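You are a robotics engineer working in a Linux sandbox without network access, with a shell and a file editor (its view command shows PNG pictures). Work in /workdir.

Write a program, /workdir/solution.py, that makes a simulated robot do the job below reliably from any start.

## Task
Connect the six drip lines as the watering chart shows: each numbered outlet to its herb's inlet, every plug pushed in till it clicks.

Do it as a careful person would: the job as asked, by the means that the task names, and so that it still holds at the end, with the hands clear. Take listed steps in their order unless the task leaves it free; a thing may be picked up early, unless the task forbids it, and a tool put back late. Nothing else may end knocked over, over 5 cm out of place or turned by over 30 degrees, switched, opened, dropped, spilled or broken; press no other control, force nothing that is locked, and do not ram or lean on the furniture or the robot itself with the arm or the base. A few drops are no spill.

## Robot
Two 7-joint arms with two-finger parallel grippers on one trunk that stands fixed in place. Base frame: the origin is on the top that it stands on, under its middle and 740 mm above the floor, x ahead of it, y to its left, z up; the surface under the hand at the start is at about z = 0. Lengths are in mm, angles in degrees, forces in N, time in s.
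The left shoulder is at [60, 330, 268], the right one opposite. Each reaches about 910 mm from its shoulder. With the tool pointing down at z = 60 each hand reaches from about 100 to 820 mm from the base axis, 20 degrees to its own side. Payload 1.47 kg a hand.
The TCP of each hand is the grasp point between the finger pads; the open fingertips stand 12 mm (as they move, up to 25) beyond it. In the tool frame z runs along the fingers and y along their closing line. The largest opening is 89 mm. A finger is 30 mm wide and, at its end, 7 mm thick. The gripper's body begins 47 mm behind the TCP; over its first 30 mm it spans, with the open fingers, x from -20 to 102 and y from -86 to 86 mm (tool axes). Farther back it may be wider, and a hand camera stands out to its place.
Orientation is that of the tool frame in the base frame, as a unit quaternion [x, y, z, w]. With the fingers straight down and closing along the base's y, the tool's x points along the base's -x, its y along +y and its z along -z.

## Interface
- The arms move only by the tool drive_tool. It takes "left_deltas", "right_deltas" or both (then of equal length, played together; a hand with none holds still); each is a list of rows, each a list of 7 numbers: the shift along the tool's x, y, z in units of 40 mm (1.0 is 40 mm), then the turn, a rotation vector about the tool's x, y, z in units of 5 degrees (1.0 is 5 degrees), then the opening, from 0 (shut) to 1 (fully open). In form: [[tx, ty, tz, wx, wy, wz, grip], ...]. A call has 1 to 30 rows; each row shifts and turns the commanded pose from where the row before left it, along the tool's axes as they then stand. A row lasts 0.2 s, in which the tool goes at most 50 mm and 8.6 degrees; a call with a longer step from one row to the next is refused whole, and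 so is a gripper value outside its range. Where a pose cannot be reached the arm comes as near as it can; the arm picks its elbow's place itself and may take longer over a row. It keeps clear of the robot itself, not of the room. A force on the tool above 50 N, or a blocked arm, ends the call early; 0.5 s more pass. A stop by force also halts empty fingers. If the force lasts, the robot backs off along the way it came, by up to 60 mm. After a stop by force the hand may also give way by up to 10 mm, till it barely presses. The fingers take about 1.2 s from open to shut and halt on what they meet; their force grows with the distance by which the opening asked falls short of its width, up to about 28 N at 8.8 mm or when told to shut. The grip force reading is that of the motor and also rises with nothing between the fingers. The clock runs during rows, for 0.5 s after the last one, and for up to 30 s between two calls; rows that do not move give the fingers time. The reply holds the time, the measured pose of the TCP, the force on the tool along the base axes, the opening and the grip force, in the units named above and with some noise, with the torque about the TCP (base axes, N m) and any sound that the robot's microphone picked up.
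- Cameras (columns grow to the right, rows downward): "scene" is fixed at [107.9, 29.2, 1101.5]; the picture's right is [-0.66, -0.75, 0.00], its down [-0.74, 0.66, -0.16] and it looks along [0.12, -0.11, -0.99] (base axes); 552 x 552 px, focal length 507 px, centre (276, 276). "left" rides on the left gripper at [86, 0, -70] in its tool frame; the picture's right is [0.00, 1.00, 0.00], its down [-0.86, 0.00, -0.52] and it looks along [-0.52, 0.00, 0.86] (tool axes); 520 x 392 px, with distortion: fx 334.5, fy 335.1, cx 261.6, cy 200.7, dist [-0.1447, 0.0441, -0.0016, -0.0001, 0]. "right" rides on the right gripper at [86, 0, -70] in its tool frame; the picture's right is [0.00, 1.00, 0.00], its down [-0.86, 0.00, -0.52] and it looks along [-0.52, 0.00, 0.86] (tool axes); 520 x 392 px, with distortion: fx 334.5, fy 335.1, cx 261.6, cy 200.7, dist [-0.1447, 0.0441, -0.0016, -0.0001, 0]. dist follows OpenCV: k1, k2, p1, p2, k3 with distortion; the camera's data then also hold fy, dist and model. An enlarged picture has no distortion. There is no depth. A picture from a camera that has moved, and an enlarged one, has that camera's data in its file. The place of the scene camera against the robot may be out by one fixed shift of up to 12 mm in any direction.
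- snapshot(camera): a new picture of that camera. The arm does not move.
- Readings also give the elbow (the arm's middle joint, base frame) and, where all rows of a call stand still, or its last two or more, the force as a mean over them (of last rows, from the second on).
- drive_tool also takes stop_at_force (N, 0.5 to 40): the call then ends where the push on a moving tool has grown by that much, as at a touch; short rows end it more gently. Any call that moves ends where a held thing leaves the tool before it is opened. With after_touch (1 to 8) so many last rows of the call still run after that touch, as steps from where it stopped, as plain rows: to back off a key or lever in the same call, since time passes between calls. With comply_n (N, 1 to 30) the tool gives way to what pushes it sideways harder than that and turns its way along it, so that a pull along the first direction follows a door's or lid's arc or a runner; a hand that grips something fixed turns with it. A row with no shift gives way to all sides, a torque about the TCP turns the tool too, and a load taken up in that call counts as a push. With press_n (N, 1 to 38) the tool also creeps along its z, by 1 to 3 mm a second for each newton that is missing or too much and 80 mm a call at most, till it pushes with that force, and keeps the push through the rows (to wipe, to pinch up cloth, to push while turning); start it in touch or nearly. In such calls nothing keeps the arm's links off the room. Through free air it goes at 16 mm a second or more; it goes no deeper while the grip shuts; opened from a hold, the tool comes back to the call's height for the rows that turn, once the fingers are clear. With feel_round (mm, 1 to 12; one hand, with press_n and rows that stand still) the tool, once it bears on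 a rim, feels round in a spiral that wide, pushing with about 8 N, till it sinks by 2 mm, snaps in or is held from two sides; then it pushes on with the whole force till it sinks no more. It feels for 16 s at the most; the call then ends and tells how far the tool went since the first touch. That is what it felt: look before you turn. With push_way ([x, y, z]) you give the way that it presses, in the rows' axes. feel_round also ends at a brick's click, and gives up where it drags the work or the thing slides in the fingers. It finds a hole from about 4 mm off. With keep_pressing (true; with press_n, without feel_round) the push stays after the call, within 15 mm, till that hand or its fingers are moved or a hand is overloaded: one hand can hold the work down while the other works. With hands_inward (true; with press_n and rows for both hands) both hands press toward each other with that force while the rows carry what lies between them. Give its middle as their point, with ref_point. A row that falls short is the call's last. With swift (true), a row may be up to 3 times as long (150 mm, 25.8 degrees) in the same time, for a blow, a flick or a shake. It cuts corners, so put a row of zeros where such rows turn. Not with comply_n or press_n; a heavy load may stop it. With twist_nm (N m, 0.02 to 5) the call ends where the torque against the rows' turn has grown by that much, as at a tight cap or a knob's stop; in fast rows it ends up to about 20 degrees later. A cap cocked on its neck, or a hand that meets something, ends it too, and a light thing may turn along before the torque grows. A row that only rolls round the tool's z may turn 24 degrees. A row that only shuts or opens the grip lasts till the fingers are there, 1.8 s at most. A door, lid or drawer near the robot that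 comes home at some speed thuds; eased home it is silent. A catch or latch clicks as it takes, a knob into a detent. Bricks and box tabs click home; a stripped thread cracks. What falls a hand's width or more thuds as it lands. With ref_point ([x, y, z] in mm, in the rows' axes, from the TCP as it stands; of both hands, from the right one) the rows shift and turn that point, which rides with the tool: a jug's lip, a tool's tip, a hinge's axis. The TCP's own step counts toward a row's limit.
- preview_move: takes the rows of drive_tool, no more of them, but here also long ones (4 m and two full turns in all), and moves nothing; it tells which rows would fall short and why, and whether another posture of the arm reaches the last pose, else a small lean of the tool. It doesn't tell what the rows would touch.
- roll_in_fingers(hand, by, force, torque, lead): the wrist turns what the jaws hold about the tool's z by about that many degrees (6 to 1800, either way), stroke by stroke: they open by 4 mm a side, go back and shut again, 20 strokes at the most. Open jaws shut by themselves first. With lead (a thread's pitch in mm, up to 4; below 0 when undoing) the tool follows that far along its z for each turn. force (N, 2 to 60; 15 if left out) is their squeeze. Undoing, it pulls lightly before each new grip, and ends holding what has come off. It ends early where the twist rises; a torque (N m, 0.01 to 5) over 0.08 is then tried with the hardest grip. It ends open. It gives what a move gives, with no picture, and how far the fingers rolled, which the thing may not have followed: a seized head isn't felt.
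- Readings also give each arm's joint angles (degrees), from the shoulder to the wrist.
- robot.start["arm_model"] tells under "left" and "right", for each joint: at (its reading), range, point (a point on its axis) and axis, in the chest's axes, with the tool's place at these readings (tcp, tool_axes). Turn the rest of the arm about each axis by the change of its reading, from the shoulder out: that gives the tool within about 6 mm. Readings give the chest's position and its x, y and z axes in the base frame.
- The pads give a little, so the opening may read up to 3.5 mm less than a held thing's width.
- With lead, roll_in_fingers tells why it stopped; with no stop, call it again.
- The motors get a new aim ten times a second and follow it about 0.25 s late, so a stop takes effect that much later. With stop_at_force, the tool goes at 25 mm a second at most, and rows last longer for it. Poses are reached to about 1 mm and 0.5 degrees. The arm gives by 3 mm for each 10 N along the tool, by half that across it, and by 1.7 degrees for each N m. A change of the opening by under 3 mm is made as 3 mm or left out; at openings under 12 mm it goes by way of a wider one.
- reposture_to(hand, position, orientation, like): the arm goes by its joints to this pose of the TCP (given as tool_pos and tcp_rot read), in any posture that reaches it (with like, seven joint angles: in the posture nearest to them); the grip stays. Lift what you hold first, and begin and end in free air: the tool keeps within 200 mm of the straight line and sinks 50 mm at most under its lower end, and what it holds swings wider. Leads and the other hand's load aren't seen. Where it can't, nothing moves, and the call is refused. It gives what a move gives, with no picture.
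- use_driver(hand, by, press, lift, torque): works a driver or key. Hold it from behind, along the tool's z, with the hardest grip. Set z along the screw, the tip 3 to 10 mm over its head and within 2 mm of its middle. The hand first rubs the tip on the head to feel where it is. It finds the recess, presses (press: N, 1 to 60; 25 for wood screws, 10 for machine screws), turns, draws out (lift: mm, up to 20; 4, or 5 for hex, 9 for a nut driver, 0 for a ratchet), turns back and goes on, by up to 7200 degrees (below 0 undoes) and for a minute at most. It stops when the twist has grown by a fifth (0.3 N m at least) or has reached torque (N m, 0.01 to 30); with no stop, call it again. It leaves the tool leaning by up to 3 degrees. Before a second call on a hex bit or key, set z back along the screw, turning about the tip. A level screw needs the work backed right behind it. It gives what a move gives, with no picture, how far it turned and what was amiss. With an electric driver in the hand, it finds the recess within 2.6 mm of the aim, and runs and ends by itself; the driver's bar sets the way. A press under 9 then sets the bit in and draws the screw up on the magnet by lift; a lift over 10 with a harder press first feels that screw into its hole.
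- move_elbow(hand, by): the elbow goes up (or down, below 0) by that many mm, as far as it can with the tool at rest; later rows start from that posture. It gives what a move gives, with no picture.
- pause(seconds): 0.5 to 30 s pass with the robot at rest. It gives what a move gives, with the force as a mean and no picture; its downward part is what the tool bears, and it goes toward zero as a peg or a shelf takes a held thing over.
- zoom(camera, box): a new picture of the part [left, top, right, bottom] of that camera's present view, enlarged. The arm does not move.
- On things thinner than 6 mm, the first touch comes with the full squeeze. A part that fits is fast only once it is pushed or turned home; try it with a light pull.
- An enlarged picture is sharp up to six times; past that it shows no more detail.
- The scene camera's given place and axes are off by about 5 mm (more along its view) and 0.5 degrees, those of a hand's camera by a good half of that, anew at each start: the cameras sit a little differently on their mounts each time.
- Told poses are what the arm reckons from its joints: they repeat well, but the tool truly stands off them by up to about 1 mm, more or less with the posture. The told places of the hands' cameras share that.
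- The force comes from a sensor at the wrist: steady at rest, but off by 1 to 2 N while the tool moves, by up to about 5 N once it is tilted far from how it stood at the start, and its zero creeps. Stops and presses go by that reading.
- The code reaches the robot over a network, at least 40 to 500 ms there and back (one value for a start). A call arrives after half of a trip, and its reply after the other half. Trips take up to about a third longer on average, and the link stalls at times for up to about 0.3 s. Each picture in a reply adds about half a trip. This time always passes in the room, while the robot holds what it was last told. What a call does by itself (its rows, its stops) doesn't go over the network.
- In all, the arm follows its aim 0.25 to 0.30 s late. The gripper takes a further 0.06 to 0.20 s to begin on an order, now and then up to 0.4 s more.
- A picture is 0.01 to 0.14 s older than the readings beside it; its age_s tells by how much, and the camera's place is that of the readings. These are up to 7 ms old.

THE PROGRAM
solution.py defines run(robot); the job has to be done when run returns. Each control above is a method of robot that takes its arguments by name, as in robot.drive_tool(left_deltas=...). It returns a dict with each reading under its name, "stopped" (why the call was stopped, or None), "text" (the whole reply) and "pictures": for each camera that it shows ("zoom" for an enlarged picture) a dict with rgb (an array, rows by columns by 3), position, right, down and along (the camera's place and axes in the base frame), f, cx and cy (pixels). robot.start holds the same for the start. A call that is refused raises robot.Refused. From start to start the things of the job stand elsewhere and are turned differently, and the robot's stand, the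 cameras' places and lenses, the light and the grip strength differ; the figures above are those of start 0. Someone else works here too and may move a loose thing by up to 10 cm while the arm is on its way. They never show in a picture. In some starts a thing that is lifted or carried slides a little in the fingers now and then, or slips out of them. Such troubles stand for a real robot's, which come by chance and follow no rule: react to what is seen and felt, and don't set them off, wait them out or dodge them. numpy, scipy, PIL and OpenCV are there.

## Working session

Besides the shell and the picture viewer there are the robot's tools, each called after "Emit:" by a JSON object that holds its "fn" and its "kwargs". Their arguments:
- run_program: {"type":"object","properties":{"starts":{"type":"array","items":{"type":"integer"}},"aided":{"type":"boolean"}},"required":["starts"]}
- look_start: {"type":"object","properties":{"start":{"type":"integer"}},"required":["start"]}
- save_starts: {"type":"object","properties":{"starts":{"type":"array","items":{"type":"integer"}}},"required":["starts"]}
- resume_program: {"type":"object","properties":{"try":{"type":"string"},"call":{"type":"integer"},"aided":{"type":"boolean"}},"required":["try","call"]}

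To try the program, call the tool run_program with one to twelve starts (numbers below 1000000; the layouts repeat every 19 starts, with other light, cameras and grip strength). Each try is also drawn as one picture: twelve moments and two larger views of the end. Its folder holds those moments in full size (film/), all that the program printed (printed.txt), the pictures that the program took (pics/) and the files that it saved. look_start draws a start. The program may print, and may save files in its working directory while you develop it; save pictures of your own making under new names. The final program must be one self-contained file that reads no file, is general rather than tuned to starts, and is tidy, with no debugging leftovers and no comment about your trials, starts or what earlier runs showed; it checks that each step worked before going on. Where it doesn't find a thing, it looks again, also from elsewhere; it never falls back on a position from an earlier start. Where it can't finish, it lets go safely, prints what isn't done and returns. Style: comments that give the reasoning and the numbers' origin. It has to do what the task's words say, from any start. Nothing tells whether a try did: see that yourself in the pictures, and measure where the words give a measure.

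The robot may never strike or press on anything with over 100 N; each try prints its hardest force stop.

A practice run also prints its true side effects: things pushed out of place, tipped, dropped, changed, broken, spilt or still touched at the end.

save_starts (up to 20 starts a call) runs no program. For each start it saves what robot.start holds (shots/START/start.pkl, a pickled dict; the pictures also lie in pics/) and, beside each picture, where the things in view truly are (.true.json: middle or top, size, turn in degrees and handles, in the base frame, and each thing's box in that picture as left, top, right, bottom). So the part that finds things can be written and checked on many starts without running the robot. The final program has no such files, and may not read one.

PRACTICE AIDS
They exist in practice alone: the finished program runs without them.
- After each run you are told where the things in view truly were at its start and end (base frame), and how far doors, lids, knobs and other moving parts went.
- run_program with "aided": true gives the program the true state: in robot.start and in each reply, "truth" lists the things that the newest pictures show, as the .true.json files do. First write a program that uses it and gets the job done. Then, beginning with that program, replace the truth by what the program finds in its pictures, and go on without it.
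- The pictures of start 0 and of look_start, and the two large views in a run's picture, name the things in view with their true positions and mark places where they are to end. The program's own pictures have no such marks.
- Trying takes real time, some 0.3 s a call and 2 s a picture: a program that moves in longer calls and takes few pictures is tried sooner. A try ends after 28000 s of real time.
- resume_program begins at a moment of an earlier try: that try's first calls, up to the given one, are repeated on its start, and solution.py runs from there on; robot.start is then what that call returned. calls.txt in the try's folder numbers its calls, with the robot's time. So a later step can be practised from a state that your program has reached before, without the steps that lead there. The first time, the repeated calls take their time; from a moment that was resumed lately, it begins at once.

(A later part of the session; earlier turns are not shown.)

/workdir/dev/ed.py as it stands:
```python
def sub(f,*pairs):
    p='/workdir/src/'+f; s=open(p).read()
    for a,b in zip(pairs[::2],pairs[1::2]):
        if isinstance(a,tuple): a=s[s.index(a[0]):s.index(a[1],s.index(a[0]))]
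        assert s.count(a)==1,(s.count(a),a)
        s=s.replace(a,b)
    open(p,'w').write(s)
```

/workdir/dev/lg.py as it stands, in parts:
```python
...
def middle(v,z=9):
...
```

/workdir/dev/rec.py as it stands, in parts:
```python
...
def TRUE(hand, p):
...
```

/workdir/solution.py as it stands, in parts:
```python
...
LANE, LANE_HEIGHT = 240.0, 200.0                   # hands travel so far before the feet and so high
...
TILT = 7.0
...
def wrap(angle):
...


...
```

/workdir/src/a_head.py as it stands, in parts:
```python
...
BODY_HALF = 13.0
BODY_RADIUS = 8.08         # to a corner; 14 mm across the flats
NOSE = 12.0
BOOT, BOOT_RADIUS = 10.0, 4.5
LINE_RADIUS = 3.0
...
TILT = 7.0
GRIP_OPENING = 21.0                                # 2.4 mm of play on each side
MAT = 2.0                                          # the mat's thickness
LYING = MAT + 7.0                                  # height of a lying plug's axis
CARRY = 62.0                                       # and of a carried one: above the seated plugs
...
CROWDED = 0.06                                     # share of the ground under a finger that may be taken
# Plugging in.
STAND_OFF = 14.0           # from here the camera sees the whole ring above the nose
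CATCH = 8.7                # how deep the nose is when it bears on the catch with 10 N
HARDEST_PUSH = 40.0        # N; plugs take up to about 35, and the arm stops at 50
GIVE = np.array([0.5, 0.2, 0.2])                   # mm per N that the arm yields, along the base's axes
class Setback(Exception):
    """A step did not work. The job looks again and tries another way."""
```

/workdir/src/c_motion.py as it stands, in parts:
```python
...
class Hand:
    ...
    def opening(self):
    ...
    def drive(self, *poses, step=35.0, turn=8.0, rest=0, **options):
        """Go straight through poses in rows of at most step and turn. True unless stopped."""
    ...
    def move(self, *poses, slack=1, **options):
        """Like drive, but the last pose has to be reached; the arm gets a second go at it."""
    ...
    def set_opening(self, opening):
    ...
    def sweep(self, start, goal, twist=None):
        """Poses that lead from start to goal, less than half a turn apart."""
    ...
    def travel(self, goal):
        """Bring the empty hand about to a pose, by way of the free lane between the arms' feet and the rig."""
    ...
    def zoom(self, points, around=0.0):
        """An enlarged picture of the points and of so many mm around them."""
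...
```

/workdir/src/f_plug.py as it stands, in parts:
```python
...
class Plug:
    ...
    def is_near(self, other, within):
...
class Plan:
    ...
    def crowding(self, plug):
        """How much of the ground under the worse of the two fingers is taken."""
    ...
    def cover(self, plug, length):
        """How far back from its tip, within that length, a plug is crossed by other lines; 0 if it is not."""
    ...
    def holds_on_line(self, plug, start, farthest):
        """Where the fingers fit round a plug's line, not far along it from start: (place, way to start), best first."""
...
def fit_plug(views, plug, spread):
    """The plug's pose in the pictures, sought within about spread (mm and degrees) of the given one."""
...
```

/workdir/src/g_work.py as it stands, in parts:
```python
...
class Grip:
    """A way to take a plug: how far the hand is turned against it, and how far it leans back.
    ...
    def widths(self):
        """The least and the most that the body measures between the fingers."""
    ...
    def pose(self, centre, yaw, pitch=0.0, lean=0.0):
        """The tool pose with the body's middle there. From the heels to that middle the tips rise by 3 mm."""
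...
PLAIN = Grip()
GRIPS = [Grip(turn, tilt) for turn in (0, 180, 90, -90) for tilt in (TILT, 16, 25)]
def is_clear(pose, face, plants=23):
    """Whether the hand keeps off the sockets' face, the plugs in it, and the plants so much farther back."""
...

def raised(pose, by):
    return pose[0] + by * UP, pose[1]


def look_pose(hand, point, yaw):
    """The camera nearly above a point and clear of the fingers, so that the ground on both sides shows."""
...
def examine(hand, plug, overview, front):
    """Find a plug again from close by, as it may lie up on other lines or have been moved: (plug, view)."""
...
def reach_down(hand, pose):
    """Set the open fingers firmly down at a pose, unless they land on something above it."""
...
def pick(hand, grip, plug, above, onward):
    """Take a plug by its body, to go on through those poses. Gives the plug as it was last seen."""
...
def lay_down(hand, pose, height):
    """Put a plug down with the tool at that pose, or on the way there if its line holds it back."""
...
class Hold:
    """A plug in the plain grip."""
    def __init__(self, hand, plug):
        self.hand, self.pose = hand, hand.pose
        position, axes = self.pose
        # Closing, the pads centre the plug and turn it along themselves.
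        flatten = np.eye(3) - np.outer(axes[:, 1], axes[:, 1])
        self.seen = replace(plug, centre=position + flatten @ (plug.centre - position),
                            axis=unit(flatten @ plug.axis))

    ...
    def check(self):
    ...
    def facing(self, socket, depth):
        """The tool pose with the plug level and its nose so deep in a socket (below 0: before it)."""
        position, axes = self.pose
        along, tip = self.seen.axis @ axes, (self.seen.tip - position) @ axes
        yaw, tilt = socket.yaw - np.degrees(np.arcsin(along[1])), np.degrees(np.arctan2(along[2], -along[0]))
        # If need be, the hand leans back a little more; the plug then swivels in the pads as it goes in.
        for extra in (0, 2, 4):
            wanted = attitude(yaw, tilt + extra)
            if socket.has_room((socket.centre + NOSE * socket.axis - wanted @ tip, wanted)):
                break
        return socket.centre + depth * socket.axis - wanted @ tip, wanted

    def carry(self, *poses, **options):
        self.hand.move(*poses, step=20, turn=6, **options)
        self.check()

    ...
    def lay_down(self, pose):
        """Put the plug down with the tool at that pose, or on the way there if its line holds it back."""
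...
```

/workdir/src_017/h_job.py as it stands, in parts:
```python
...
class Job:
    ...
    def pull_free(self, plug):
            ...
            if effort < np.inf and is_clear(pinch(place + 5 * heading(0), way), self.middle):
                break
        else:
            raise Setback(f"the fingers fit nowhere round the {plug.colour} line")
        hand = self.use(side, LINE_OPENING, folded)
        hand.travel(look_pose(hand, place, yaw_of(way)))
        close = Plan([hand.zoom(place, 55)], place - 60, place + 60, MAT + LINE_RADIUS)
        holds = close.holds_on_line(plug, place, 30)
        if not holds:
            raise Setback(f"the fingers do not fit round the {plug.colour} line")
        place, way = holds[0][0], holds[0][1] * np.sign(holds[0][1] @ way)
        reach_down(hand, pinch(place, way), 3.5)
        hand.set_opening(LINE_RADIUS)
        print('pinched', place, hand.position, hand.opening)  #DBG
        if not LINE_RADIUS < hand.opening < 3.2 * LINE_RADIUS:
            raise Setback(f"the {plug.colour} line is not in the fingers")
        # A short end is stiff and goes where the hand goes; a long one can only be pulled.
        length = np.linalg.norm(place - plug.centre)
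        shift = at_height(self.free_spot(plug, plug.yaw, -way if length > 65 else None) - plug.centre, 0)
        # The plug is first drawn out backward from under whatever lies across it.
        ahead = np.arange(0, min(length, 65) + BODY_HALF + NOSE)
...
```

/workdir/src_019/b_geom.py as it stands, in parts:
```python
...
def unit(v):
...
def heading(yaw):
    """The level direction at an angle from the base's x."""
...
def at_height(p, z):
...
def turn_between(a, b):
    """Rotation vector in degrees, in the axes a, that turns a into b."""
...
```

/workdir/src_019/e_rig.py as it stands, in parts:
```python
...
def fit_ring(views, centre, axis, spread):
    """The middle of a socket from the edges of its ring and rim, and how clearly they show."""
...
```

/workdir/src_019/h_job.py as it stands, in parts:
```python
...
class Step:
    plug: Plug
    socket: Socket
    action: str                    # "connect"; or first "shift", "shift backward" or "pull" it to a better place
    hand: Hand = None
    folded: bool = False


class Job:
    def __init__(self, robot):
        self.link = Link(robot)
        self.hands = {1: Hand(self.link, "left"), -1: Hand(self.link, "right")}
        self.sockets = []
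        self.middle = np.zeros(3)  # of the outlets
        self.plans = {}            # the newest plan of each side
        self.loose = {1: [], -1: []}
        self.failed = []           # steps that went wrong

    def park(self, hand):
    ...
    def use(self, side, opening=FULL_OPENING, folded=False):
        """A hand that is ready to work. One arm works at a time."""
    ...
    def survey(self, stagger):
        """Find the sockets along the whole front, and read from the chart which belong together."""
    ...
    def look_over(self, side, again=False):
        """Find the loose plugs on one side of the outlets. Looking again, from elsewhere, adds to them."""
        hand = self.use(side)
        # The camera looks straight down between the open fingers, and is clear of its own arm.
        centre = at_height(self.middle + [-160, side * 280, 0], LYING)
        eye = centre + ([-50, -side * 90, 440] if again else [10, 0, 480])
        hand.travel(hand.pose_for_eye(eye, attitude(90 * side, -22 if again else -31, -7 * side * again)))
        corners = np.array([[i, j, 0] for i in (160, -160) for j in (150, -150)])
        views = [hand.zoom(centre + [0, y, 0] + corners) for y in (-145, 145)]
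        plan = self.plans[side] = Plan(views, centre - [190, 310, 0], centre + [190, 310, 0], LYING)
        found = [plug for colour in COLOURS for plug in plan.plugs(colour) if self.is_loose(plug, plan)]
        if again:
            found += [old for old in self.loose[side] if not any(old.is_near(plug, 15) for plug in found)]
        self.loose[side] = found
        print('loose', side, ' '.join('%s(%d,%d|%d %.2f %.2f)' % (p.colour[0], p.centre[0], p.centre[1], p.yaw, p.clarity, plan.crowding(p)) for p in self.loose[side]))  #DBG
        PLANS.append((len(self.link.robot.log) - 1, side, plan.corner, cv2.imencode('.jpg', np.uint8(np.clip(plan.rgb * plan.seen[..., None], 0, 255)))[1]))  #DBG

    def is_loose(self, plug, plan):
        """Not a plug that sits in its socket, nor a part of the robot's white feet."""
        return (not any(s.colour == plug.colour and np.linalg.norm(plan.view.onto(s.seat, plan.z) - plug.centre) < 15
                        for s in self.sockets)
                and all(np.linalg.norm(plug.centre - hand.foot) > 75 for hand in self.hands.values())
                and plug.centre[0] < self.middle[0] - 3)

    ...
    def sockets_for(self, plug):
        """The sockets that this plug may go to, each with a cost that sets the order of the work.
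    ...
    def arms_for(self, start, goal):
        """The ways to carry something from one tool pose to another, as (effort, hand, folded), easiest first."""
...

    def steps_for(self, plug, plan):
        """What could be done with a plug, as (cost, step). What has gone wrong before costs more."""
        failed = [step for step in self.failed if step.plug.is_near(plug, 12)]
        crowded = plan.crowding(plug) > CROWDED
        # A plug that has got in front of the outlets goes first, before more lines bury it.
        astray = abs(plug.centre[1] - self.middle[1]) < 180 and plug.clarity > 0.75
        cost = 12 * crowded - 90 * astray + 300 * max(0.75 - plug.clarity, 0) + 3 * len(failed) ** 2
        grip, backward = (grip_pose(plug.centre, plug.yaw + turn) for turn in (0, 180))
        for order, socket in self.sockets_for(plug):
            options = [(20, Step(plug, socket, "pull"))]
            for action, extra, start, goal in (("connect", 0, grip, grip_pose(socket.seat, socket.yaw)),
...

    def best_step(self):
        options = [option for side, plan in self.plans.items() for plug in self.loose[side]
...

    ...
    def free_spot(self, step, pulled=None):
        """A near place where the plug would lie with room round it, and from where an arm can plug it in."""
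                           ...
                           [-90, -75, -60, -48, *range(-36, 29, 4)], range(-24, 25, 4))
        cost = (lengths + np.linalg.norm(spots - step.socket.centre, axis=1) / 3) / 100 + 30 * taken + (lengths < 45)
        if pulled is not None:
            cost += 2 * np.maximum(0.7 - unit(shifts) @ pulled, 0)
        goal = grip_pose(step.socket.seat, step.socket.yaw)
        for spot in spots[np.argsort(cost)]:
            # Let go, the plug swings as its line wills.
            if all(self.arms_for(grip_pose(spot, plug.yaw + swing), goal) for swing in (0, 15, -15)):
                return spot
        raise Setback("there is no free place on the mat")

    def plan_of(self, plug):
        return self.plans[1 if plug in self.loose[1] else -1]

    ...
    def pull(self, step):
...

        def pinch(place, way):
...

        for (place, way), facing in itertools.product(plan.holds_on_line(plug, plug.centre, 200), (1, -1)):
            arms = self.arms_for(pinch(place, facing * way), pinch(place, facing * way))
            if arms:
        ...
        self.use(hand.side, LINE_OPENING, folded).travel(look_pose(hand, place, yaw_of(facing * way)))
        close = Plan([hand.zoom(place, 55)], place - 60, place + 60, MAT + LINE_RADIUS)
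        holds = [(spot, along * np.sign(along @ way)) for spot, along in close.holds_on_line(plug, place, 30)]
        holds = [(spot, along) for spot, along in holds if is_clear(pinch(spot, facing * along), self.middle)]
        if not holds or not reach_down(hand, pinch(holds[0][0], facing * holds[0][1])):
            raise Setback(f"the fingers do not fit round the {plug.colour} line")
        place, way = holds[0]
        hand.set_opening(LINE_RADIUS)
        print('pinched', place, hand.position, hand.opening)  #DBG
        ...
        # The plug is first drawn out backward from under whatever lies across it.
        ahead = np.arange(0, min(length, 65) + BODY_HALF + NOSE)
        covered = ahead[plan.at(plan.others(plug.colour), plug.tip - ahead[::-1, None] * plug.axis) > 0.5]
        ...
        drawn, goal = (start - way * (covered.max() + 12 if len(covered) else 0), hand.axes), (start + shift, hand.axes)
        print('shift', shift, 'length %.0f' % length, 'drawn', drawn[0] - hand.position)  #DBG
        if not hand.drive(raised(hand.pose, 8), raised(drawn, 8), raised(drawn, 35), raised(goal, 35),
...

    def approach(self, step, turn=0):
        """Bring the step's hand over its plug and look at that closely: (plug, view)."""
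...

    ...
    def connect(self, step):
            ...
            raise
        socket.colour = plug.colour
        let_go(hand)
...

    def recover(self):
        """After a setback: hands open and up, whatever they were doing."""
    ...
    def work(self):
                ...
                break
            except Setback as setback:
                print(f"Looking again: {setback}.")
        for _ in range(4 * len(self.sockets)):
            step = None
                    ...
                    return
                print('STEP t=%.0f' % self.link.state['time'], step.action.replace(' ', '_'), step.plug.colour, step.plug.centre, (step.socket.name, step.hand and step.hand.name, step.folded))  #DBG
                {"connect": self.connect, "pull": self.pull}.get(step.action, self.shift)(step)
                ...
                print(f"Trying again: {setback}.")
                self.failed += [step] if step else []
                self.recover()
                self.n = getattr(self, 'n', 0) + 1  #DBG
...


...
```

```bash
cd /workdir && python3 - <<'E'
exec(open('/workdir/dev/ed.py').read())
s=open('src/g_work.py').read()
s=s[:s.index('    def carry(')]+'''    def before(self, socket):
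        """The pose at carrying height from which a socket is approached."""
        return raised(self.facing(socket, NOSE - STAGING), CARRY - socket.centre[2])

    def carry(self, *poses, **options):
        self.hand.move(*poses, step=20, turn=6, **options)
        self.check()

    def measure(self, view):
        """See how the plug lies in the fingers by now. Gives how far its tip is from where it was thought."""
        before = self.plug
        # The opening tells the roll but for its sign; the pads give by 0.25 mm.
        roll = np.degrees(np.arccos(np.clip((self.hand.opening + 0.25) / (2 * BODY_RADIUS), 0.866, 1)))
        guess = replace(before, roll=30.0 if roll > 20 else 0.0)
        # One picture leaves the distance open. So the height is taken to be what it was,
        # unless the plug has rolled on a pad, which changes the opening.
        ahead, up = (1, 2) if abs(self.hand.opening - self.width) > 1 else (3, 0.35)
        self.seen = fit_plug([view], guess, [ahead, 0.4, up, 1, 5, 5])
        self.pose, self.width = self.hand.pose, self.hand.opening
        p = self.seen; print('in hand', p.centre - before.centre, 'tip', p.tip - before.tip, 'yaw %.1f pitch %.1f roll %.1f clarity %.2f opening %.1f' % (p.yaw - before.yaw, p.pitch - before.pitch, p.roll, p.clarity, self.hand.opening), TRUE(self.hand, p))  #DBG
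        return np.linalg.norm(self.seen.tip - before.tip)

    def depth(self, socket):
        return float((self.plug.tip - socket.centre) @ socket.axis)

    def ease(self, rest):
        """Give way till the hand feels about that force, so that nothing springs as the fingers open."""
        for _ in range(3):
            load = self.hand.force - rest
            if np.linalg.norm(load) < 5:
                break
            self.hand.shift(load * GIVE, step=5)

    def correct(self, farther):
        """A touch has shown the plug to be so much farther forward: move it along the camera's line of sight."""
        sight = self.seen.tip - self.pose[0] - self.pose[1] @ self.hand.camera.eye
        self.seen = replace(self.seen, centre=self.seen.centre + sight * farther / (sight @ self.seen.axis))
        print('corrected %.1f' % farther)  #DBG

    def push_home(self, socket, rest):
        """Push harder step by step till the plug clicks, or till it bears on something too early."""
        hand, axis = self.hand, socket.axis
        axes = self.facing(socket, 0)[1]
        for _ in range(18):
            load, depth = hand.force - rest, self.depth(socket)
            push = -load @ axis
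            print('   push %.1f' % depth, load, turn_between(axes, hand.axes), self.plug.tip - socket.centre)  #DBG
            # The plug may slide back through the fingers, which brings the hand up to the boxes.
            if "snap" in hand.link.sounds or push > HARDEST_PUSH or not has_room((hand.position - axis, axes), socket):
                break
            if push > 10 and depth < CATCH - 2.5:
                self.correct((CATCH if depth > 2.5 else 0) - depth)
                break
            # Under load the arm bends sideways too; steer so that the push stays straight.
            if not hand.drive((hand.position + 2.5 * axis + (load + push * axis) * GIVE, axes), step=2):
                break
        return "snap" in hand.link.sounds

    def aim(self, socket):
        """Hold the plug just before the socket, and find both in one picture: the camera's errors then cancel."""
        hand = self.hand
        for _ in range(3):
            # From above, so that a line before the socket is laid down and not pushed into it.
            position, axes = self.facing(socket, -STAND_OFF)
            self.carry((at_height(position, hand.position[2]), axes), (position, axes))
            view = hand.zoom([self.plug.centre - BODY_HALF * socket.axis, socket.centre], 13)
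            hole, clarity = fit_ring([view], socket.centre, socket.axis, 0.8)
            print('ring', hole - socket.centre, 'clarity %.2f' % clarity, hand.joints)  #DBG
            if clarity > 1.4 and np.linalg.norm(hole - socket.centre) < 12:
                socket.centre = hole
            if self.measure(view) < 2.5:
                break
        if self.seen.clarity < 1.2 or not has_room(self.facing(socket, NOSE), socket):
            raise Setback(f"the {self.seen.colour} plug sits badly in the fingers")

    def insert(self, socket, by_feel):
        """Push the plug in. True if it clicked; if not, it is drawn back."""
        hand, axis = self.hand, socket.axis
        self.aim(socket)
        rest = hand.force
        hand.link.sounds = hand.link.sounds.replace("snap", "")
        self.carry(self.facing(socket, -6))
        hand.drive(self.facing(socket, 5), step=2, stop_at_force=10)
        print('entered %.1f' % self.depth(socket), self.plug.tip - socket.centre, hand.force, bool(hand.link.state['stopped']))  #DBG
        if by_feel:
            hand.drive(rest=2, press_n=10, feel_round=4, push_way=(axis @ hand.axes).tolist())
            print('felt %.1f' % self.depth(socket), self.plug.tip - socket.centre, hand.force, hand.link.state['stopped'])  #DBG
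        clicked = self.push_home(socket, rest)
        # A light push is left, since a pull of 5 N may undo the plug.
        self.ease(rest - 3 * axis)
        print('clicked', clicked, 'depth %.1f' % self.depth(socket), self.plug.tip - socket.centre, hand.force - rest)  #DBG
        if not clicked:
            hand.shift(-(STAND_OFF + self.depth(socket)) * axis, step=4)
        return clicked


def is_seated(socket, view):
    """Whether the picture shows the socket's plug with its body against the face."""
    plug = fit_plug([view], Plug(socket.colour, socket.seat, socket.axis), [2.5, 1.2, 1.2, 1, 1, 12])
    print('seated?', socket.name, socket.colour, plug.centre - socket.seat, 'clarity %.2f' % plug.clarity)  #DBG
    return plug.clarity > 1.5 and abs((plug.centre - socket.seat) @ socket.axis) < NOSE / 2
'''
open('src/g_work.py','w').write(s)
sub('g_work.py',
'if socket.has_room((socket.centre + NOSE * socket.axis - wanted @ tip, wanted)):','if has_room((socket.centre + NOSE * socket.axis - wanted @ tip, wanted), socket):',
'def raised(','''def has_room(pose, socket):
    """Whether the hand is clear before that socket. No plants grow on the outlets' box."""
    return is_clear(pose, socket.centre, 50) if socket.is_outlet else is_clear(pose, socket.centre)


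def raised(''',
'self.hand, self.pose = hand, hand.pose\n','self.hand, self.pose, self.width = hand, hand.pose, hand.opening\n')
sub('a_head.py',
'GRIP_OPENING = 21.0                                # 2.4 mm of play on each side\n','PLAY = 4.8                                         # by so much the fingers open wider than the body\n',
'STAND_OFF = 14.0 ','STAGING = 70.0             # so far short of its seat a held plug can be turned freely\nSTAND_OFF = 14.0 ')

sub('h_job.py',
('    action: str ','\n\nclass Job'),
'''    action: str                    # "connect"; or first "shift" the plug or "pull" its line to a better place
    grip: Grip = PLAIN
    hand: Hand = None
    folded: bool = False
''',
'self.failed = []           # steps that went wrong','self.tried = []            # all steps so far',
'''centre + [190, 310, 0], LYING)''','''centre + [190, 310, 0], LYING, self.middle[0])''',
'plan.z) - plug.centre) < 15','plan.z) - plug.centre) < 22',
('    def steps_for(','    def best_step('),
'''    def tried_on(self, plug):
        """The steps that were of no use, since this plug still lies where it lay."""
        return [step for step in self.tried if step.plug.is_near(plug, 12)]

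    def steps_for(self, plug, plan):
        """What could be done with a plug, as (cost, step). What has been of no use costs more each time."""
        tried = self.tried_on(plug)
        crowded, covered = plan.crowding(plug) > CROWDED, plan.cover(plug, NOSE + 2 * BODY_HALF + BOOT) > 0
        # A plug that has got in front of the outlets or up to a box goes early, before more lines bury it.
        x, y, _ = plug.centre - self.middle
        astray = (abs(y) < 180 or x > -66) and plug.clarity > 0.75
        cost = 12 * crowded - 90 * astray + 300 * max(0.75 - plug.clarity, 0) + 3 * len(tried) ** 2
        for order, socket in self.sockets_for(plug):
            options = [(20, Step(plug, socket, "pull"))]
            for action, grip in [("connect", PLAIN), *(("shift", grip) for grip in GRIPS)]:
                start = grip.pose(plug.centre, plug.yaw)
                goal, extra = PLAIN.pose(socket.seat, socket.yaw), 0
                if action == "shift":
                    goal, extra = start, grip.tilt / 9 + (13 + 10 * covered if grip.by_ends else 12 + 15 * crowded)
                options += [(extra + effort / 10, Step(plug, socket, action, grip, hand, folded))
                            for effort, hand, folded in self.arms_for(start, goal)]
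            for extra, step in options:
                alike = [old for old in tried if (old.action, old.grip.turn) == (step.action, step.grip.turn)]
                same = [old for old in alike if (old.grip, old.hand, old.folded) == (step.grip, step.hand, step.folded)]
                yield cost + order + extra + (10 + 12 * crowded) * len(alike) + 2 * len(same), step

''',
('        cost = (lengths + np','        raise Setback("there is no free'),
'''        cost = (lengths + np.linalg.norm(spots - step.socket.centre, axis=1) / 3) / 100 + 30 * taken + (lengths < 45)
        # Toward the mat's middle line, since the plug springs part of the way back.
        cost += ((x + 155) / 65) ** 2
        if pulled is not None:
            cost += 2 * np.maximum(0.7 - unit(shifts) @ pulled, 0)
        goal = PLAIN.pose(step.socket.seat, step.socket.yaw)
        for spot in spots[np.argsort(cost)]:
            # Let go, the plug swings as its line wills.
            if (is_clear(step.grip.pose(spot, plug.yaw), self.middle - 10 * heading(0))
                    and all(self.arms_for(PLAIN.pose(spot, plug.yaw + swing), goal) for swing in (0, 15, -15))):
                return spot
''',
('        for (place, way), facing in','            arms = self'),
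'''        # Where pulling was of no use, a place farther along is taken.
        least = 60 * sum(old.action == "pull" for old in self.tried_on(plug)[:-1])
        holds = [hold for hold in plan.holds_on_line(plug, plug.centre, 300)
                 if np.linalg.norm(hold[0] - plug.centre) > least % 240]
        for (place, way), facing in itertools.product(holds, (1, -1)):
''',
'MAT + LINE_RADIUS)\n','MAT + LINE_RADIUS, self.middle[0])\n',
('        if not holds or not reach_down','        hand.set_opening(LINE_RADIUS)'),
'''        if not holds:
            raise Setback(f"the fingers do not fit round the {plug.colour} line")
        place, way = holds[0]
        reach_down(hand, pinch(place, facing * way))
''',
('        ahead = np.arange','        print(\'shift\''),
'''        cover = plan.cover(plug, min(length, 65) + BODY_HALF + NOSE)
        start = hand.position
        drawn, goal = (start - way * (cover + 12 * (cover > 0)), hand.axes), (start + shift, hand.axes)
''',
('    def approach(','        socket.colour = plug.colour'),
'''    def approach(self, step):
        """Bring the step's hand over its plug and look at that closely: (plug, view)."""
        plug, grip = step.plug, step.grip
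        hand = self.use(step.hand.side, grip.widths[1] + PLAY, step.folded)
        above = look_pose(hand, plug.centre, plug.yaw)
        if step.action == "shift" or not is_clear(above, self.middle):
            above = raised(grip.pose(plug.centre, plug.yaw), 95)
        hand.travel(above)
        plug, view = examine(hand, plug, self.plan_of(plug).view, self.middle[0])
        print('close', plug.centre, 'yaw %.1f pitch %.1f roll %.1f clarity %.2f' % (plug.yaw, plug.pitch, plug.roll, plug.clarity), TRUE(hand, plug))  #DBG
        if not is_clear(grip.pose(plug.centre, plug.yaw), self.middle):
            raise Setback(f"the {plug.colour} plug lies too close to the boxes")
        return plug, view

    def shift(self, step):
        """Take a plug that cannot be plugged in from where it lies, and lay it in a better place."""
        spot = self.free_spot(step)
        plug, view = self.approach(step)
        goal = step.grip.pose(spot, plug.yaw)
        pick(step.hand, step.grip, plug, view, [goal])
        lay_down(step.hand, goal, 25)

    def connect(self, step):
        hand, socket = step.hand, step.socket
        plug, view = self.approach(step)
        onward = [PLAIN.pose(at_height(socket.seat - STAGING * socket.axis, CARRY), socket.yaw),
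                  PLAIN.pose(socket.centre, socket.yaw)]
        hold = Hold(hand, pick(hand, PLAIN, plug, view, onward))
        origin = hand.pose
        # A line that is plugged in at its other end is not tugged: 5 N may pull a plug out. But where
        # it drags through other lines, each new try may pull a little harder.
        pull = min(2 + 2 * sum(old.action == "connect" and old.socket is socket for old in self.tried), 12)
        try:
            hold.carry(raised(hand.pose, CARRY - hold.plug.centre[2]))
            hold.carry(*hand.sweep(hand.pose, hold.before(socket)),
                       **({"stop_at_force": pull} if socket.partner.colour else {}))
            if not any(hold.insert(socket, by_feel) for by_feel in (False, False, True)):
                raise Setback(f"the {plug.colour} plug did not click into {socket.name}")
        except Setback:
            # Back the way it came, which leaves the lines in their order.
            hold.check()
            if hold.depth(socket) > -40:
                hold.carry(hold.before(socket))
            lay_down(hand, origin, 50)
            raise
''',
('        for _ in range(4 * len(self.sockets)):','            try:\n                if all'),'        for _ in range(5 * len(self.sockets)):\n',
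("                print('STEP","            except Setback as setback:\n                print(f\"Trying"),
'''                print('STEP t=%.0f' % self.link.state['time'], step.action, step.plug.colour, step.plug.centre, (step.socket.name, step.hand and step.hand.name, step.folded), step.grip.turn, step.grip.tilt)  #DBG
                self.tried.append(step)
                getattr(self, step.action)(step)
''',
'                self.failed += [step] if step else []\n','')
E
sh dev/build.sh; cat dev/build.sh; cat dev/t_grip.py | head -40
```

```text
undefined set() set()
unused {'connect'}
long [] lines 1472
cd /workdir && cat src/*.py dev/rec.py > solution.py && python3 dev/lint.py

def _run(robot):
    global TILT, GRIP_UP
    job = Job(robot)
    for hand in job.hands.values():
        x, y, z = hand.position
        hand.move((np.array([x, y, max(z, 300)]), hand.axes), (np.array([min(x, hand.foot[0] + LANE + 40), y, 320]), hand.axes))
    job.survey(0)
    job.look_over(-1)
    plug0 = [p for p in job.loose[-1] if p.colour == 'orange'][0]
    hand = job.use(-1, GRIP_OPENING, False)
    def true(p):
        hand.zoom(p, 30)
        t = [np.array(t['centre']) for t in robot.last['truth'] if t['name'] == 'orange plug']
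        t = min(t, key=lambda q: np.linalg.norm(q - p)) if t else np.full(3, np.nan)
        return (t - hand.position) @ hand.axes
    V = [(10, .8), (10, 0), (10, -2.5), (7, 0), (7, -2.5), (7, -4.5), (0, .8), (0, 0), (0, -2.5)]
    rng = np.random.default_rng(int(abs(plug0.centre[1])))
    plug = plug0
    for k in rng.permutation(len(V)):
        TILT, extra = V[k]
        try:
            hand.asked = GRIP_OPENING
            hand.move(look_pose(hand, plug.centre, plug.yaw), slack=5)
            plug, plan = examine(hand, plug)
            hand.move(raised(grip_pose(plug.centre, plug.yaw), 32))
            plug = fit_plug([plan.view, hand.zoom(plug.centre, 28)], plug, [2, 2, 3, 3, 5, 12])
            grip = grip_pose(plug.centre, plug.yaw)
            hand.move(raised(grip, 18), step=10)
            for _ in range(2):
                hand.drive(raised(grip, -5), step=2.5, stop_at_force=4)
                if hand.position[2] - grip[0][2] < 2: break
            z0 = hand.position[2]
            if extra: hand.shift(extra * UP)
            z1, f1 = hand.position[2], hand.force[2]
            hand.set_opening(0)
            z2, f2, o2, st = hand.position[2], hand.force[2], hand.opening, hand.link.state['stopped']
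            home = hand.pose
            hold = Hold(hand, plug)
            line = 'RES tilt %d extra %.1f touch %.1f then %.1f (%.0f N) shut %.1f (%.0f N) op %.1f' % (TILT, extra, z0, z1, f1, z2, f2, o2)
```

```bash
cd /workdir && python3 - <<'E'
exec(open('/workdir/dev/ed.py').read())
sub('h_job.py','cost += ((x + 155) / 65) ** 2','cost += ((spots[:, 0] - self.middle[0] + 155) / 65) ** 2',
'getattr(self, step.action)(step)','{"connect": self.connect, "shift": self.shift, "pull": self.pull}[step.action](step)')
E
cat > dev/t_shift.py <<'E'

def _run(robot):
    job = Job(robot)
    for hand in job.hands.values():
        x, y, z = hand.position
        hand.move((np.array([x, y, max(z, 300)]), hand.axes), (np.array([min(x, hand.foot[0] + LANE + 40), y, 320]), hand.axes))
    job.survey(0)
    free = job.free_spot
    def find(side, colour):
        job.look_over(side)
        return max((p for p in job.loose[side] if p.colour == colour), key=lambda p: p.clarity)
    def do(step):
        print('STEP t=%.0f' % job.link.state['time'], step.action, step.plug.colour, step.plug.centre, (step.hand and step.hand.name, step.folded), step.grip)
        job.tried.append(step)
        try:
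            getattr(job, step.action)(step); return True
        except Setback as e:
            print('Trying again', e); job.recover()
    near = 1 if job.middle[1] > -60 else -1
    for side, colour, x, look, tilt in ((-near, 'white', 428, 0, TILT), (near, 'red', 165, 180, 25), (near, 'white', 400, 0, TILT), (-near, 'orange', 430, 0, TILT)):
        try:
            plug = find(side, colour)
            grip = Grip(90 if abs(wrap(plug.yaw + 90 - look)) < 90 else -90, tilt)
            job.free_spot = lambda step, pulled=None: np.array([x, plug.centre[1] - 8 * side, 9.0])
            do(Step(plug, job.sockets[0], 'shift', grip, job.hands[side], False))
            job.free_spot = free; job.tried = []
            for _ in range(3):
                plug = find(side, colour)
                steps = sorted(job.steps_for(plug, job.plans[side]), key=lambda o: o[0])
                if steps[0][1].action == 'connect':
                    print('RES connectable', colour, plug.centre); break
                do(steps[0][1])
        except Exception:
            print('RES', _tb.format_exc()[-300:])
E
sh dev/build.sh; cat dev/t_shift.py >> solution.py
```

```text
undefined set() set()
unused set()
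long [] lines 1472
```

Emit:
{"fn": "run_program", "kwargs": {"starts": [4,7,8,10,11], "aided": true}}

```text
start 4: the program ran to its end; ended at 277 s after 155 calls; force stops 0; side effects: none; picture: runs/020_start4/film.png
truly, at the start (base frame, mm): red drip line middle [216.0, -59.0, 5.0]; red plug middle [205.0, 247.0, 9.0], turned -96.0 degrees; red plug middle [227.0, -366.0, 9.0], turned -44.0 degrees; blue drip line middle [231.0, 23.0, 5.0]; blue plug middle [223.0, 330.0, 9.0], turned -132.0 degrees; blue plug middle [239.0, -284.0, 9.0], turned -96.0 degrees; yellow drip line middle [268.0, -1.0, 5.0]; yellow plug middle [265.0, 306.0, 9.0], turned -40.0 degrees; yellow plug middle [271.0, -309.0, 9.0], turned -113.0 degrees; green drip line middle [304.0, 25.0, 5.0]; green plug middle [304.0, 332.0, 9.0], turned -70.0 degrees; green plug middle [304.0, -282.0, 9.0], turned -65.0 degrees; orange drip line middle [328.0, -39.0, 5.0]; orange plug middle [325.0, 268.0, 9.0], turned -40.0 degrees; orange plug middle [331.0, -346.0, 9.0], turned -113.0 degrees; white drip line middle [367.0, -1.0, 5.0]
truly, at the end (base frame, mm): red drip line middle [226.0, 109.0, 6.0]; red plug middle [262.0, 413.0, 7.0], turned -93.0 degrees; red plug middle [213.0, -197.0, 9.0], turned -17.0 degrees; blue drip line middle [233.0, 38.0, 5.0]; blue plug middle [221.0, 344.0, 9.0], turned -136.0 degrees; blue plug middle [231.0, -266.0, 9.0], turned -63.0 degrees; yellow drip line middle [268.0, -1.0, 5.0]; yellow plug middle [265.0, 306.0, 9.0], turned 1.0 degrees; yellow plug middle [271.0, -309.0, 9.0], turned -113.0 degrees; green drip line middle [304.0, 25.0, 5.0]; green plug middle [304.0, 332.0, 9.0], turned -70.0 degrees; green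 plug middle [304.0, -282.0, 9.0], turned -65.0 degrees; orange drip line middle [362.0, -42.0, 6.0]; orange plug middle [324.0, 260.0, 9.0], turned -159.0 degrees; orange plug middle [431.0, -339.0, 15.0], turned 16.0 degrees; white drip line middle [378.0, -76.0, 5.0]

start 7: the program ran to its end; ended at 231 s after 126 calls; force stops 0; side effects: none; picture: runs/020_start7/film.png
truly, at the start (base frame, mm): red drip line middle [205.0, 20.0, 5.0]; red plug middle [203.0, 327.0, 9.0], turned -98.0 degrees; red plug middle [206.0, -287.0, 9.0], turned -46.0 degrees; blue drip line middle [219.0, 92.0, 5.0]; blue plug middle [215.0, 399.0, 9.0], turned -133.0 degrees; blue plug middle [222.0, -215.0, 9.0], turned -97.0 degrees; yellow drip line middle [260.0, 4.0, 5.0]; yellow plug middle [260.0, 311.0, 9.0], turned -41.0 degrees; yellow plug middle [260.0, -303.0, 9.0], turned -110.0 degrees; green drip line middle [278.0, 87.0, 5.0]; green plug middle [272.0, 394.0, 9.0], turned -75.0 degrees; green plug middle [285.0, -220.0, 9.0], turned -77.0 degrees; orange drip line middle [336.0, -6.0, 8.0]; orange plug middle [329.0, 299.0, 10.0], turned 5.0 degrees; orange plug middle [350.0, -312.0, 9.0], turned -168.0 degrees; white drip line middle [339.0, 53.0, 5.0]
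truly, at the end (base frame, mm): red drip line middle [205.0, 32.0, 5.0]; red plug middle [199.0, 339.0, 9.0], turned -119.0 degrees; red plug middle [206.0, -276.0, 9.0], turned -49.0 degrees; blue drip line middle [219.0, 92.0, 5.0]; blue plug middle [215.0, 399.0, 9.0], turned -130.0 degrees; blue plug middle [222.0, -215.0, 9.0], turned -97.0 degrees; yellow drip line middle [260.0, 4.0, 5.0]; yellow plug middle [260.0, 311.0, 9.0], turned -41.0 degrees; yellow plug middle [260.0, -303.0, 9.0], turned -110.0 degrees; green drip line middle [278.0, 87.0, 5.0]; green plug middle [272.0, 394.0, 9.0], turned -75.0 degrees; green plug middle [285.0, -220.0, 9.0], turned -77.0 degrees; orange drip line middle [369.0, -7.0, 7.0]; orange plug middle [331.0, 296.0, 9.0], turned 2.0 degrees; orange plug middle [427.0, -307.0, 8.0], turned -166.0 degrees; white drip line middle [358.0, 70.0, 8.0]

start 8: the program ran to its end; ended at 392 s after 203 calls; force stops 0; side effects: none; picture: runs/020_start8/film.png
truly, at the start (base frame, mm): red drip line middle [213.0, -107.0, 5.0]; red plug middle [206.0, 200.0, 9.0], turned -104.0 degrees; red plug middle [219.0, -414.0, 9.0], turned -44.0 degrees; blue drip line middle [243.0, -25.0, 5.0]; blue plug middle [240.0, 282.0, 9.0], turned -136.0 degrees; blue plug middle [246.0, -333.0, 9.0], turned -100.0 degrees; yellow drip line middle [276.0, -93.0, 5.0]; yellow plug middle [278.0, 215.0, 9.0], turned -44.0 degrees; yellow plug middle [273.0, -400.0, 9.0], turned -112.0 degrees; green drip line middle [318.0, -14.0, 5.0]; green plug middle [319.0, 293.0, 9.0], turned -77.0 degrees; green plug middle [317.0, -321.0, 9.0], turned -78.0 degrees; orange drip line middle [332.0, -85.0, 5.0]; orange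 plug middle [334.0, 222.0, 9.0], turned -41.0 degrees; orange plug middle [330.0, -392.0, 9.0], turned -110.0 degrees; white drip line middle [370.0, -25.0, 5.0]
truly, at the end (base frame, mm): red drip line middle [217.0, -136.0, 5.0]; red plug middle [207.0, 171.0, 9.0], turned -91.0 degrees; red plug middle [238.0, -442.0, 9.0], turned -34.0 degrees; blue drip line middle [243.0, -25.0, 5.0]; blue plug middle [240.0, 282.0, 9.0], turned -136.0 degrees; blue plug middle [246.0, -333.0, 9.0], turned -88.0 degrees; yellow drip line middle [276.0, -93.0, 5.0]; yellow plug middle [278.0, 215.0, 9.0], turned -44.0 degrees; yellow plug middle [273.0, -400.0, 9.0], turned -107.0 degrees; green drip line middle [320.0, -12.0, 5.0]; green plug middle [316.0, -319.0, 9.0], turned -81.0 degrees; orange drip line middle [324.0, -172.0, 9.0]; orange plug middle [362.0, 125.0, 9.0], turned 159.0 degrees; orange plug middle [361.0, -475.0, 7.0], turned 8.0 degrees; white drip line middle [304.0, -192.0, 5.0]; white plug middle [305.0, 115.0, 9.0], turned -64.0 degrees

start 10: the program ran to its end; ended at 330 s after 167 calls; force stops 0; side effects: none; picture: runs/020_start10/film.png
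truly, at the start (base frame, mm): red drip line middle [208.0, -142.0, 5.0]; red plug middle [213.0, 165.0, 9.0], turned -99.0 degrees; red plug middle [203.0, -449.0, 9.0], turned -47.0 degrees; blue drip line middle [231.0, -68.0, 5.0]; blue plug middle [224.0, 239.0, 9.0], turned -132.0 degrees; blue plug middle [237.0, -375.0, 9.0], turned -96.0 degrees; yellow drip line middle [273.0, -160.0, 5.0]; yellow plug middle [271.0, 147.0, 9.0], turned -41.0 degrees; yellow plug middle [274.0, -467.0, 9.0], turned -109.0 degrees; green drip line middle [292.0, -84.0, 5.0]; green plug middle [292.0, 224.0, 9.0], turned -76.0 degrees; green plug middle [292.0, -391.0, 9.0], turned -78.0 degrees; orange drip line middle [328.0, -87.0, 5.0]; orange plug middle [330.0, 220.0, 9.0], turned -41.0 degrees; orange plug middle [327.0, -394.0, 9.0], turned -114.0 degrees; white drip line middle [370.0, -75.0, 5.0]
truly, at the end (base frame, mm): red drip line middle [195.0, -140.0, 5.0]; red plug middle [212.0, 166.0, 9.0], turned -15.0 degrees; red plug middle [163.0, -445.0, 7.0], turned 169.0 degrees; blue drip line middle [227.0, -67.0, 7.0]; blue plug middle [217.0, 240.0, 9.0], turned 4.0 degrees; blue plug middle [223.0, -374.0, 9.0], turned -180.0 degrees; yellow drip line middle [273.0, -161.0, 5.0]; yellow plug middle [271.0, 146.0, 9.0], turned -90.0 degrees; green drip line middle [292.0, -84.0, 5.0]; green plug middle [292.0, 224.0, 9.0], turned -72.0 degrees; orange drip line middle [267.0, -346.0, 10.0]; orange plug middle [327.0, -120.0, 9.0], turned 123.0 degrees; orange plug middle [411.0, -592.0, 7.0], turned 38.0 degrees; white drip line middle [313.0, 47.0, 9.0]; white plug middle [286.0, 350.0, 7.0], turned 12.0 degrees; white plug middle [334.0, -257.0,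 9.0], turned -163.0 degrees

start 11: the program ran to its end; ended at 340 s after 182 calls; force stops 0; side effects: none; picture: runs/020_start11/film.png
truly, at the start (base frame, mm): red drip line middle [205.0, 5.0, 5.0]; red plug middle [205.0, 312.0, 9.0], turned -107.0 degrees; blue drip line middle [227.0, 83.0, 5.0]; blue plug middle [223.0, 390.0, 9.0], turned -139.0 degrees; yellow drip line middle [273.0, -1.0, 5.0]; yellow plug middle [262.0, 306.0, 9.0], turned -39.0 degrees; green drip line middle [308.0, 87.0, 5.0]; green plug middle [313.0, 395.0, 9.0], turned -77.0 degrees; orange drip line middle [347.0, -2.0, 5.0]; orange plug middle [343.0, 305.0, 9.0], turned -40.0 degrees; orange plug middle [350.0, -309.0, 9.0], turned -109.0 degrees; white drip line middle [364.0, 82.0, 5.0]; white plug middle [363.0, 389.0, 9.0], turned -76.0 degrees; white plug middle [366.0, -225.0, 9.0], turned -77.0 degrees
truly, at the end (base frame, mm): red drip line middle [243.0, 111.0, 8.0]; red plug middle [269.0, 415.0, 9.0], turned -177.0 degrees; red plug middle [210.0, -193.0, 9.0], turned -6.0 degrees; blue drip line middle [227.0, 83.0, 5.0]; blue plug middle [223.0, 390.0, 9.0], turned -132.0 degrees; blue plug middle [232.0, -224.0, 9.0], turned -96.0 degrees; yellow drip line middle [272.0, -1.0, 5.0]; yellow plug middle [262.0, 306.0, 9.0], turned 6.0 degrees; yellow plug middle [284.0, -308.0, 9.0], turned -104.0 degrees; green drip line middle [309.0, 86.0, 5.0]; green plug middle [313.0, 393.0, 9.0], turned -69.0 degrees; green plug middle [304.0, -221.0, 9.0], turned -41.0 degrees; orange drip line middle [289.0, 88.0, 8.0]; orange plug middle [338.0, 378.0, 10.0], turned 0.0 degrees; orange plug middle [351.0, -181.0, 10.0], turned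 -130.0 degrees; white drip line middle [381.0, 111.0, 5.0]
```

```bash
cd /workdir; for s in 4 7 8 10 11; do echo "== $s"; grep -E "STEP|RES|Error|Trying|shut|laid|fall short|pinched" runs/020_start$s/printed.txt | sed 's/Grip(turn=//; s/ t=[0-9]*//' | cut -c1-125; done
```

```text
== 4
[28] STEP shift white [ 374. -306.    9.] ('right', False) 90, tilt=7.0)
[37] shut 25.9 [-0.8  1.1  5.1] 37.3 None
[39] laid [-1.2 -0.4 -0.7] 25.9
[44] STEP pull white [ 430. -300.    9.] (None, False) 0, tilt=7.0)
[44] Trying again the fingers fit nowhere round the white line
[46] STEP pull white [ 430. -299.    9.] (None, False) 0, tilt=7.0)
[46] Trying again the fingers fit nowhere round the white line
[48] STEP pull white [ 430. -300.    9.] (None, False) 0, tilt=7.0)
[48] Trying again the fingers fit nowhere round the white line
[52] STEP shift red [206. 246.   9.] ('left', False) 90, tilt=25)
[63] shut 25.9 [-0.6 -1.3  6.9] 38.4 None
[65] laid [-1.1  0.4  0.5] 25.9
[70] STEP shift red [162. 239.   9.] ('left', True) 90, tilt=7.0)
[87] shut 26.3 [ 0.2 -1.6  8.9] 34.9 None
[89] laid [0.  0.2 0.8] 25.9
[101] RES connectable red [264. 411.   9.]
[103] STEP shift white [366. 304.   9.] ('left', False) -90, tilt=7.0)
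[112] shut 25.9 [-1.9 -0.5  8.8] 36.6 None
[114] laid [-0.5  1.1 -0.5] 25.9
[119] STEP shift white [402. 297.   9.] ('left', False) -90, tilt=7.0)
[128] shut 26.3 [ 0.2 -1.3  5.7] 36.0 None
[130] laid [-0.8  0.5  0.8] 26.3
[135] RES connectable white [357. 224.   9.]
[139] STEP shift orange [ 335. -344.    9.] ('right', False) 90, tilt=7.0)
[148] shut 25.9 [-2.3 -0.2  9.4] 37.1 None
[150] laid [-1.1 -1.4  5.2] 25.9
[155] RES Traceback (most recent call last):
ValueError: max() iterable argument is empty
== 7
[28] STEP shift white [ 325. -252.    9.] ('right', False) 90, tilt=7.0)
[37] shut 26.0 [-2.8 -2.1  9. ] 37.5 None
[39] laid [-0.8 -0.2  0.1] 26.0
[44] STEP pull white [ 423. -248.    9.] (None, False) 0, tilt=7.0)
[44] Trying again the fingers fit nowhere round the white line
[46] STEP pull white [ 423. -248.    9.] (None, False) 0, tilt=7.0)
[46] Trying again the fingers fit nowhere round the white line
[48] STEP pull white [ 423. -248.    9.] (None, False) 0, tilt=7.0)
[48] Trying again the fingers fit nowhere round the white line
[52] STEP shift red [206. 325.   9.] ('left', False) 90, tilt=25)
[63] shut 0.0 [ 0.9 -1.8  5. ] 39.0 None
[63] Trying again the fingers missed the red plug
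[68] RES connectable red [202. 336.   9.]
[70] STEP shift white [349. 355.   9.] ('left', False) -90, tilt=7.0)
[79] shut 26.0 [-0.8  0.2  5.9] 37.0 None
[81] laid [-1.4  1.6  0. ] 26.0
[86] STEP shift white [406. 351.   9.] ('left', False) -90, tilt=7.0)
[95] shut 26.0 [-1.2 -1.   5.9] 35.0 None
[97] laid [-0.8 -0.1  0. ] 26.0
[102] RES connectable white [318. 371.   9.]
[106] STEP shift orange [ 348. -304.    9.] ('right', False) 90, tilt=7.0)
[115] shut 26.0 [-1.7 -0.9  7.5] 36.7 None
[117] laid [-1.5  0.  14.5] 26.0
[122] STEP pull orange [ 424. -308.    9.] (None, False) 0, tilt=7.0)
[122] Trying again the fingers fit nowhere round the orange line
[124] STEP pull orange [ 424. -308.    9.] (None, False) 0, tilt=7.0)
[124] Trying again the fingers fit nowhere round the orange line
[126] STEP pull orange [ 424. -308.    9.] (None, False) 0, tilt=7.0)
[126] Trying again the fingers fit nowhere round the orange line
== 8
[28] STEP shift white [369. 280.   9.] ('left', False) -90, tilt=7.0)
[37] shut 26.0 [-0.9 -0.4  5.7] 37.6 None
[39] laid [-0.7  0.8 -0.7] 26.0
[44] STEP shift white [425. 273.   9.] ('left', False) -90, tilt=7.0)
[53] shut 26.4 [-1.3 -0.5  5.7] 36.0 None
[55] laid [12.1 -3.4  0.3] 26.4
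[62] RES connectable white [292. 316.   9.]
[66] STEP shift red [ 221. -415.    9.] ('right', False) -90, tilt=25)
[75] shut 26.0 [0.5 6.  6.3] 38.2 None
[77] laid [-1.9 -1.1 -0.4] 26.0
[82] STEP shift red [ 163. -411.    9.] ('right', True) 180, tilt=7.0)
[99] shut 16.1 [0.4 0.7 6.9] 27.0 None
[101] laid [-1.8 -0.   0.3] 16.1
[113] RES connectable red [ 241. -443.    9.]
[115] STEP shift white [ 373. -289.    9.] ('right', False) 90, tilt=7.0)
[123] Trying again the fingers came down on something else
[128] STEP shift white [ 371. -289.    9.] ('right', False) 180, tilt=7.0)
[138] shut 16.1 [-2.2 -0.6  9.2] 28.8 None
[140] laid [-1.7 -0.2 -0.2] 16.1
[146] RES connectable white [ 299. -504.    9.]
[150] STEP shift orange [332. 220.   9.] ('left', False) -90, tilt=7.0)
[159] shut 25.5 [-1.1 -2.   6. ] 37.7 None
[161] laid [-0.6  1.8 -0.4] 25.5
[166] STEP pull orange [428. 214.   9.] (None, False) 0, tilt=7.0)
[172] pinched [372. -19.   5.] [373.6 -19.9  27.1] 4.8
[179] STEP shift orange [405. 174.   9.] ('left', False) -90, tilt=7.0)
[188] shut 0.0 [-2.8 -1.4  8.4] 36.7 None
[188] Trying again the fingers missed the orange plug
[193] STEP pull orange [413. 183.   9.] (None, False) 0, tilt=7.0)
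[199] pinched [373.  98.   5.] [374.8  97.7  27. ] 4.8
== 10
[29] STEP shift white [367. 233.   9.] ('left', False) -90, tilt=7.0)
[38] shut 26.1 [-2.  -0.5  7.2] 36.3 None
[40] laid [-0.7  0.7  0.3] 26.1
[45] STEP shift white [425. 229.   9.] ('left', False) -90, tilt=7.0)
[54] shut 26.4 [-1.3 -1.   9.5] 35.3 None
[56] laid [-2.6  0.7 -0.2] 26.4
[61] RES connectable white [301. 332.   9.]
[65] STEP shift red [ 204. -450.    9.] ('right', False) -90, tilt=25)
[74] shut 26.1 [-1.2  0.9  7.6] 38.1 None
[76] laid [-0.3 -0.2  0.3] 26.1
[81] RES connectable red [ 164. -446.    9.]
[83] STEP shift white [ 372. -278.    9.] ('right', False) 90, tilt=7.0)
[92] shut 26.1 [-2.1  0.4  7.6] 37.3 None
[94] laid [-1.3 -0.7 -0.1] 26.1
[99] STEP shift white [ 398. -273.    9.] ('right', False) 90, tilt=7.0)
[108] shut 26.1 [-0.1 -0.2  6.3] 36.8 None
[110] laid [-0.9 -0.5  1. ] 26.1
[115] RES connectable white [ 350. -252.    9.]
[119] STEP shift orange [329. 220.   9.] ('left', False) -90, tilt=7.0)
[128] shut 26.4 [-1.6  0.1  7.9] 37.4 None
[130] laid [-0.4  0.9  0.8] 26.1
[135] STEP shift orange [424. 217.   9.] ('left', False) -90, tilt=7.0)
[138] left hand would fall short: row 3 (row 3: joint 4 at its end (1 is at the shoulder); short by 11.0 mm and 0.0 degrees; 
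[139] left hand would fall short: row 3 (row 3: joint 4 at its end (1 is at the shoulder); short by 11.0 mm and 0.0 degrees; 
[140] left hand would fall short: row 3 (row 3: joint 4 at its end (1 is at the shoulder); short by 11.0 mm and 0.0 degrees; 
[140] Trying again the left arm cannot take the orange plug where it has to go
[143] STEP pull orange [425. 217.   9.] (None, False) 0, tilt=7.0)
[149] pinched [347. -20.   5.] [346.8 -20.5  26.8] 4.9
[156] STEP pull orange [409. -56.   9.] (None, False) 0, tilt=7.0)
[163] pinched [ 343. -111.    5.] [ 342.7 -110.3   27.3] 4.9
== 11
[29] STEP shift white [ 366. -224.    9.] ('right', False) 90, tilt=7.0)
[38] shut 26.1 [-2.5  1.   7.6] 37.3 None
[40] laid [-0.3 -0.9  1.1] 26.1
[45] STEP pull white [ 427. -219.    9.] (None, False) 0, tilt=7.0)
[45] Trying again the fingers fit nowhere round the white line
[47] STEP pull white [ 427. -219.    9.] (None, False) 0, tilt=7.0)
[47] Trying again the fingers fit nowhere round the white line
[49] STEP pull white [ 427. -219.    9.] (None, False) 0, tilt=7.0)
[49] Trying again the fingers fit nowhere round the white line
[53] STEP shift red [204. 312.   9.] ('left', False) 90, tilt=25)
[62] shut 26.1 [ 0.  -0.8  7.4] 39.2 None
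[64] laid [-1.1  0.2  0.4] 26.1
[69] STEP shift red [160. 306.   9.] ('left', False) 90, tilt=25)
[72] left hand would fall short: row 1, 2, 3 (row 1: the arm would meet the robot's body; short by 71.0 mm and 3.0 degrees; a
[73] left hand would fall short: row 1, 2, 3 (row 1: the arm would meet the robot's body; short by 71.0 mm and 3.0 degrees; a
[74] left hand would fall short: row 1, 2, 3 (row 1: the arm would meet the robot's body; short by 71.0 mm and 5.0 degrees; a
[74] Trying again the left arm cannot take the red plug where it has to go
[77] STEP pull red [160. 305.   9.] (None, False) 0, tilt=7.0)
[91] pinched [165. 260.   5.] [164.5 259.6  25.4] 5.0
[103] RES connectable red [268. 415.   9.]
[105] STEP shift white [362. 388.   9.] ('left', False) -90, tilt=7.0)
[114] shut 26.1 [-2.3 -1.3  9.8] 37.2 None
[116] laid [-0.4  1.4  0.9] 26.1
[121] STEP shift white [397. 384.   9.] ('left', False) -90, tilt=7.0)
[130] shut 26.4 [ 0.9 -1.6  7.8] 36.8 None
[132] laid [-1.4  1.3  0. ] 26.4
[137] RES connectable white [346. 415.   9.]
[141] STEP shift orange [ 351. -309.    9.] ('right', False) 90, tilt=7.0)
[150] shut 26.1 [-4.1 -0.5  9.4] 37.2 None
[152] laid [-0.1 -0.6  0.1] 26.1
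[157] STEP pull orange [ 429. -305.    9.] (None, False) 0, tilt=7.0)
[163] pinched [371. -42.   5.] [371.1 -41.4  26.7] 5.0
[169] STEP pull orange [ 410. -208.    9.] (None, False) 0, tilt=7.0)
[175] pinched [ 375. -156.    5.] [ 376.2 -156.7   26.5] 5.0
[182] RES connectable orange [ 353. -180.    9.]
```

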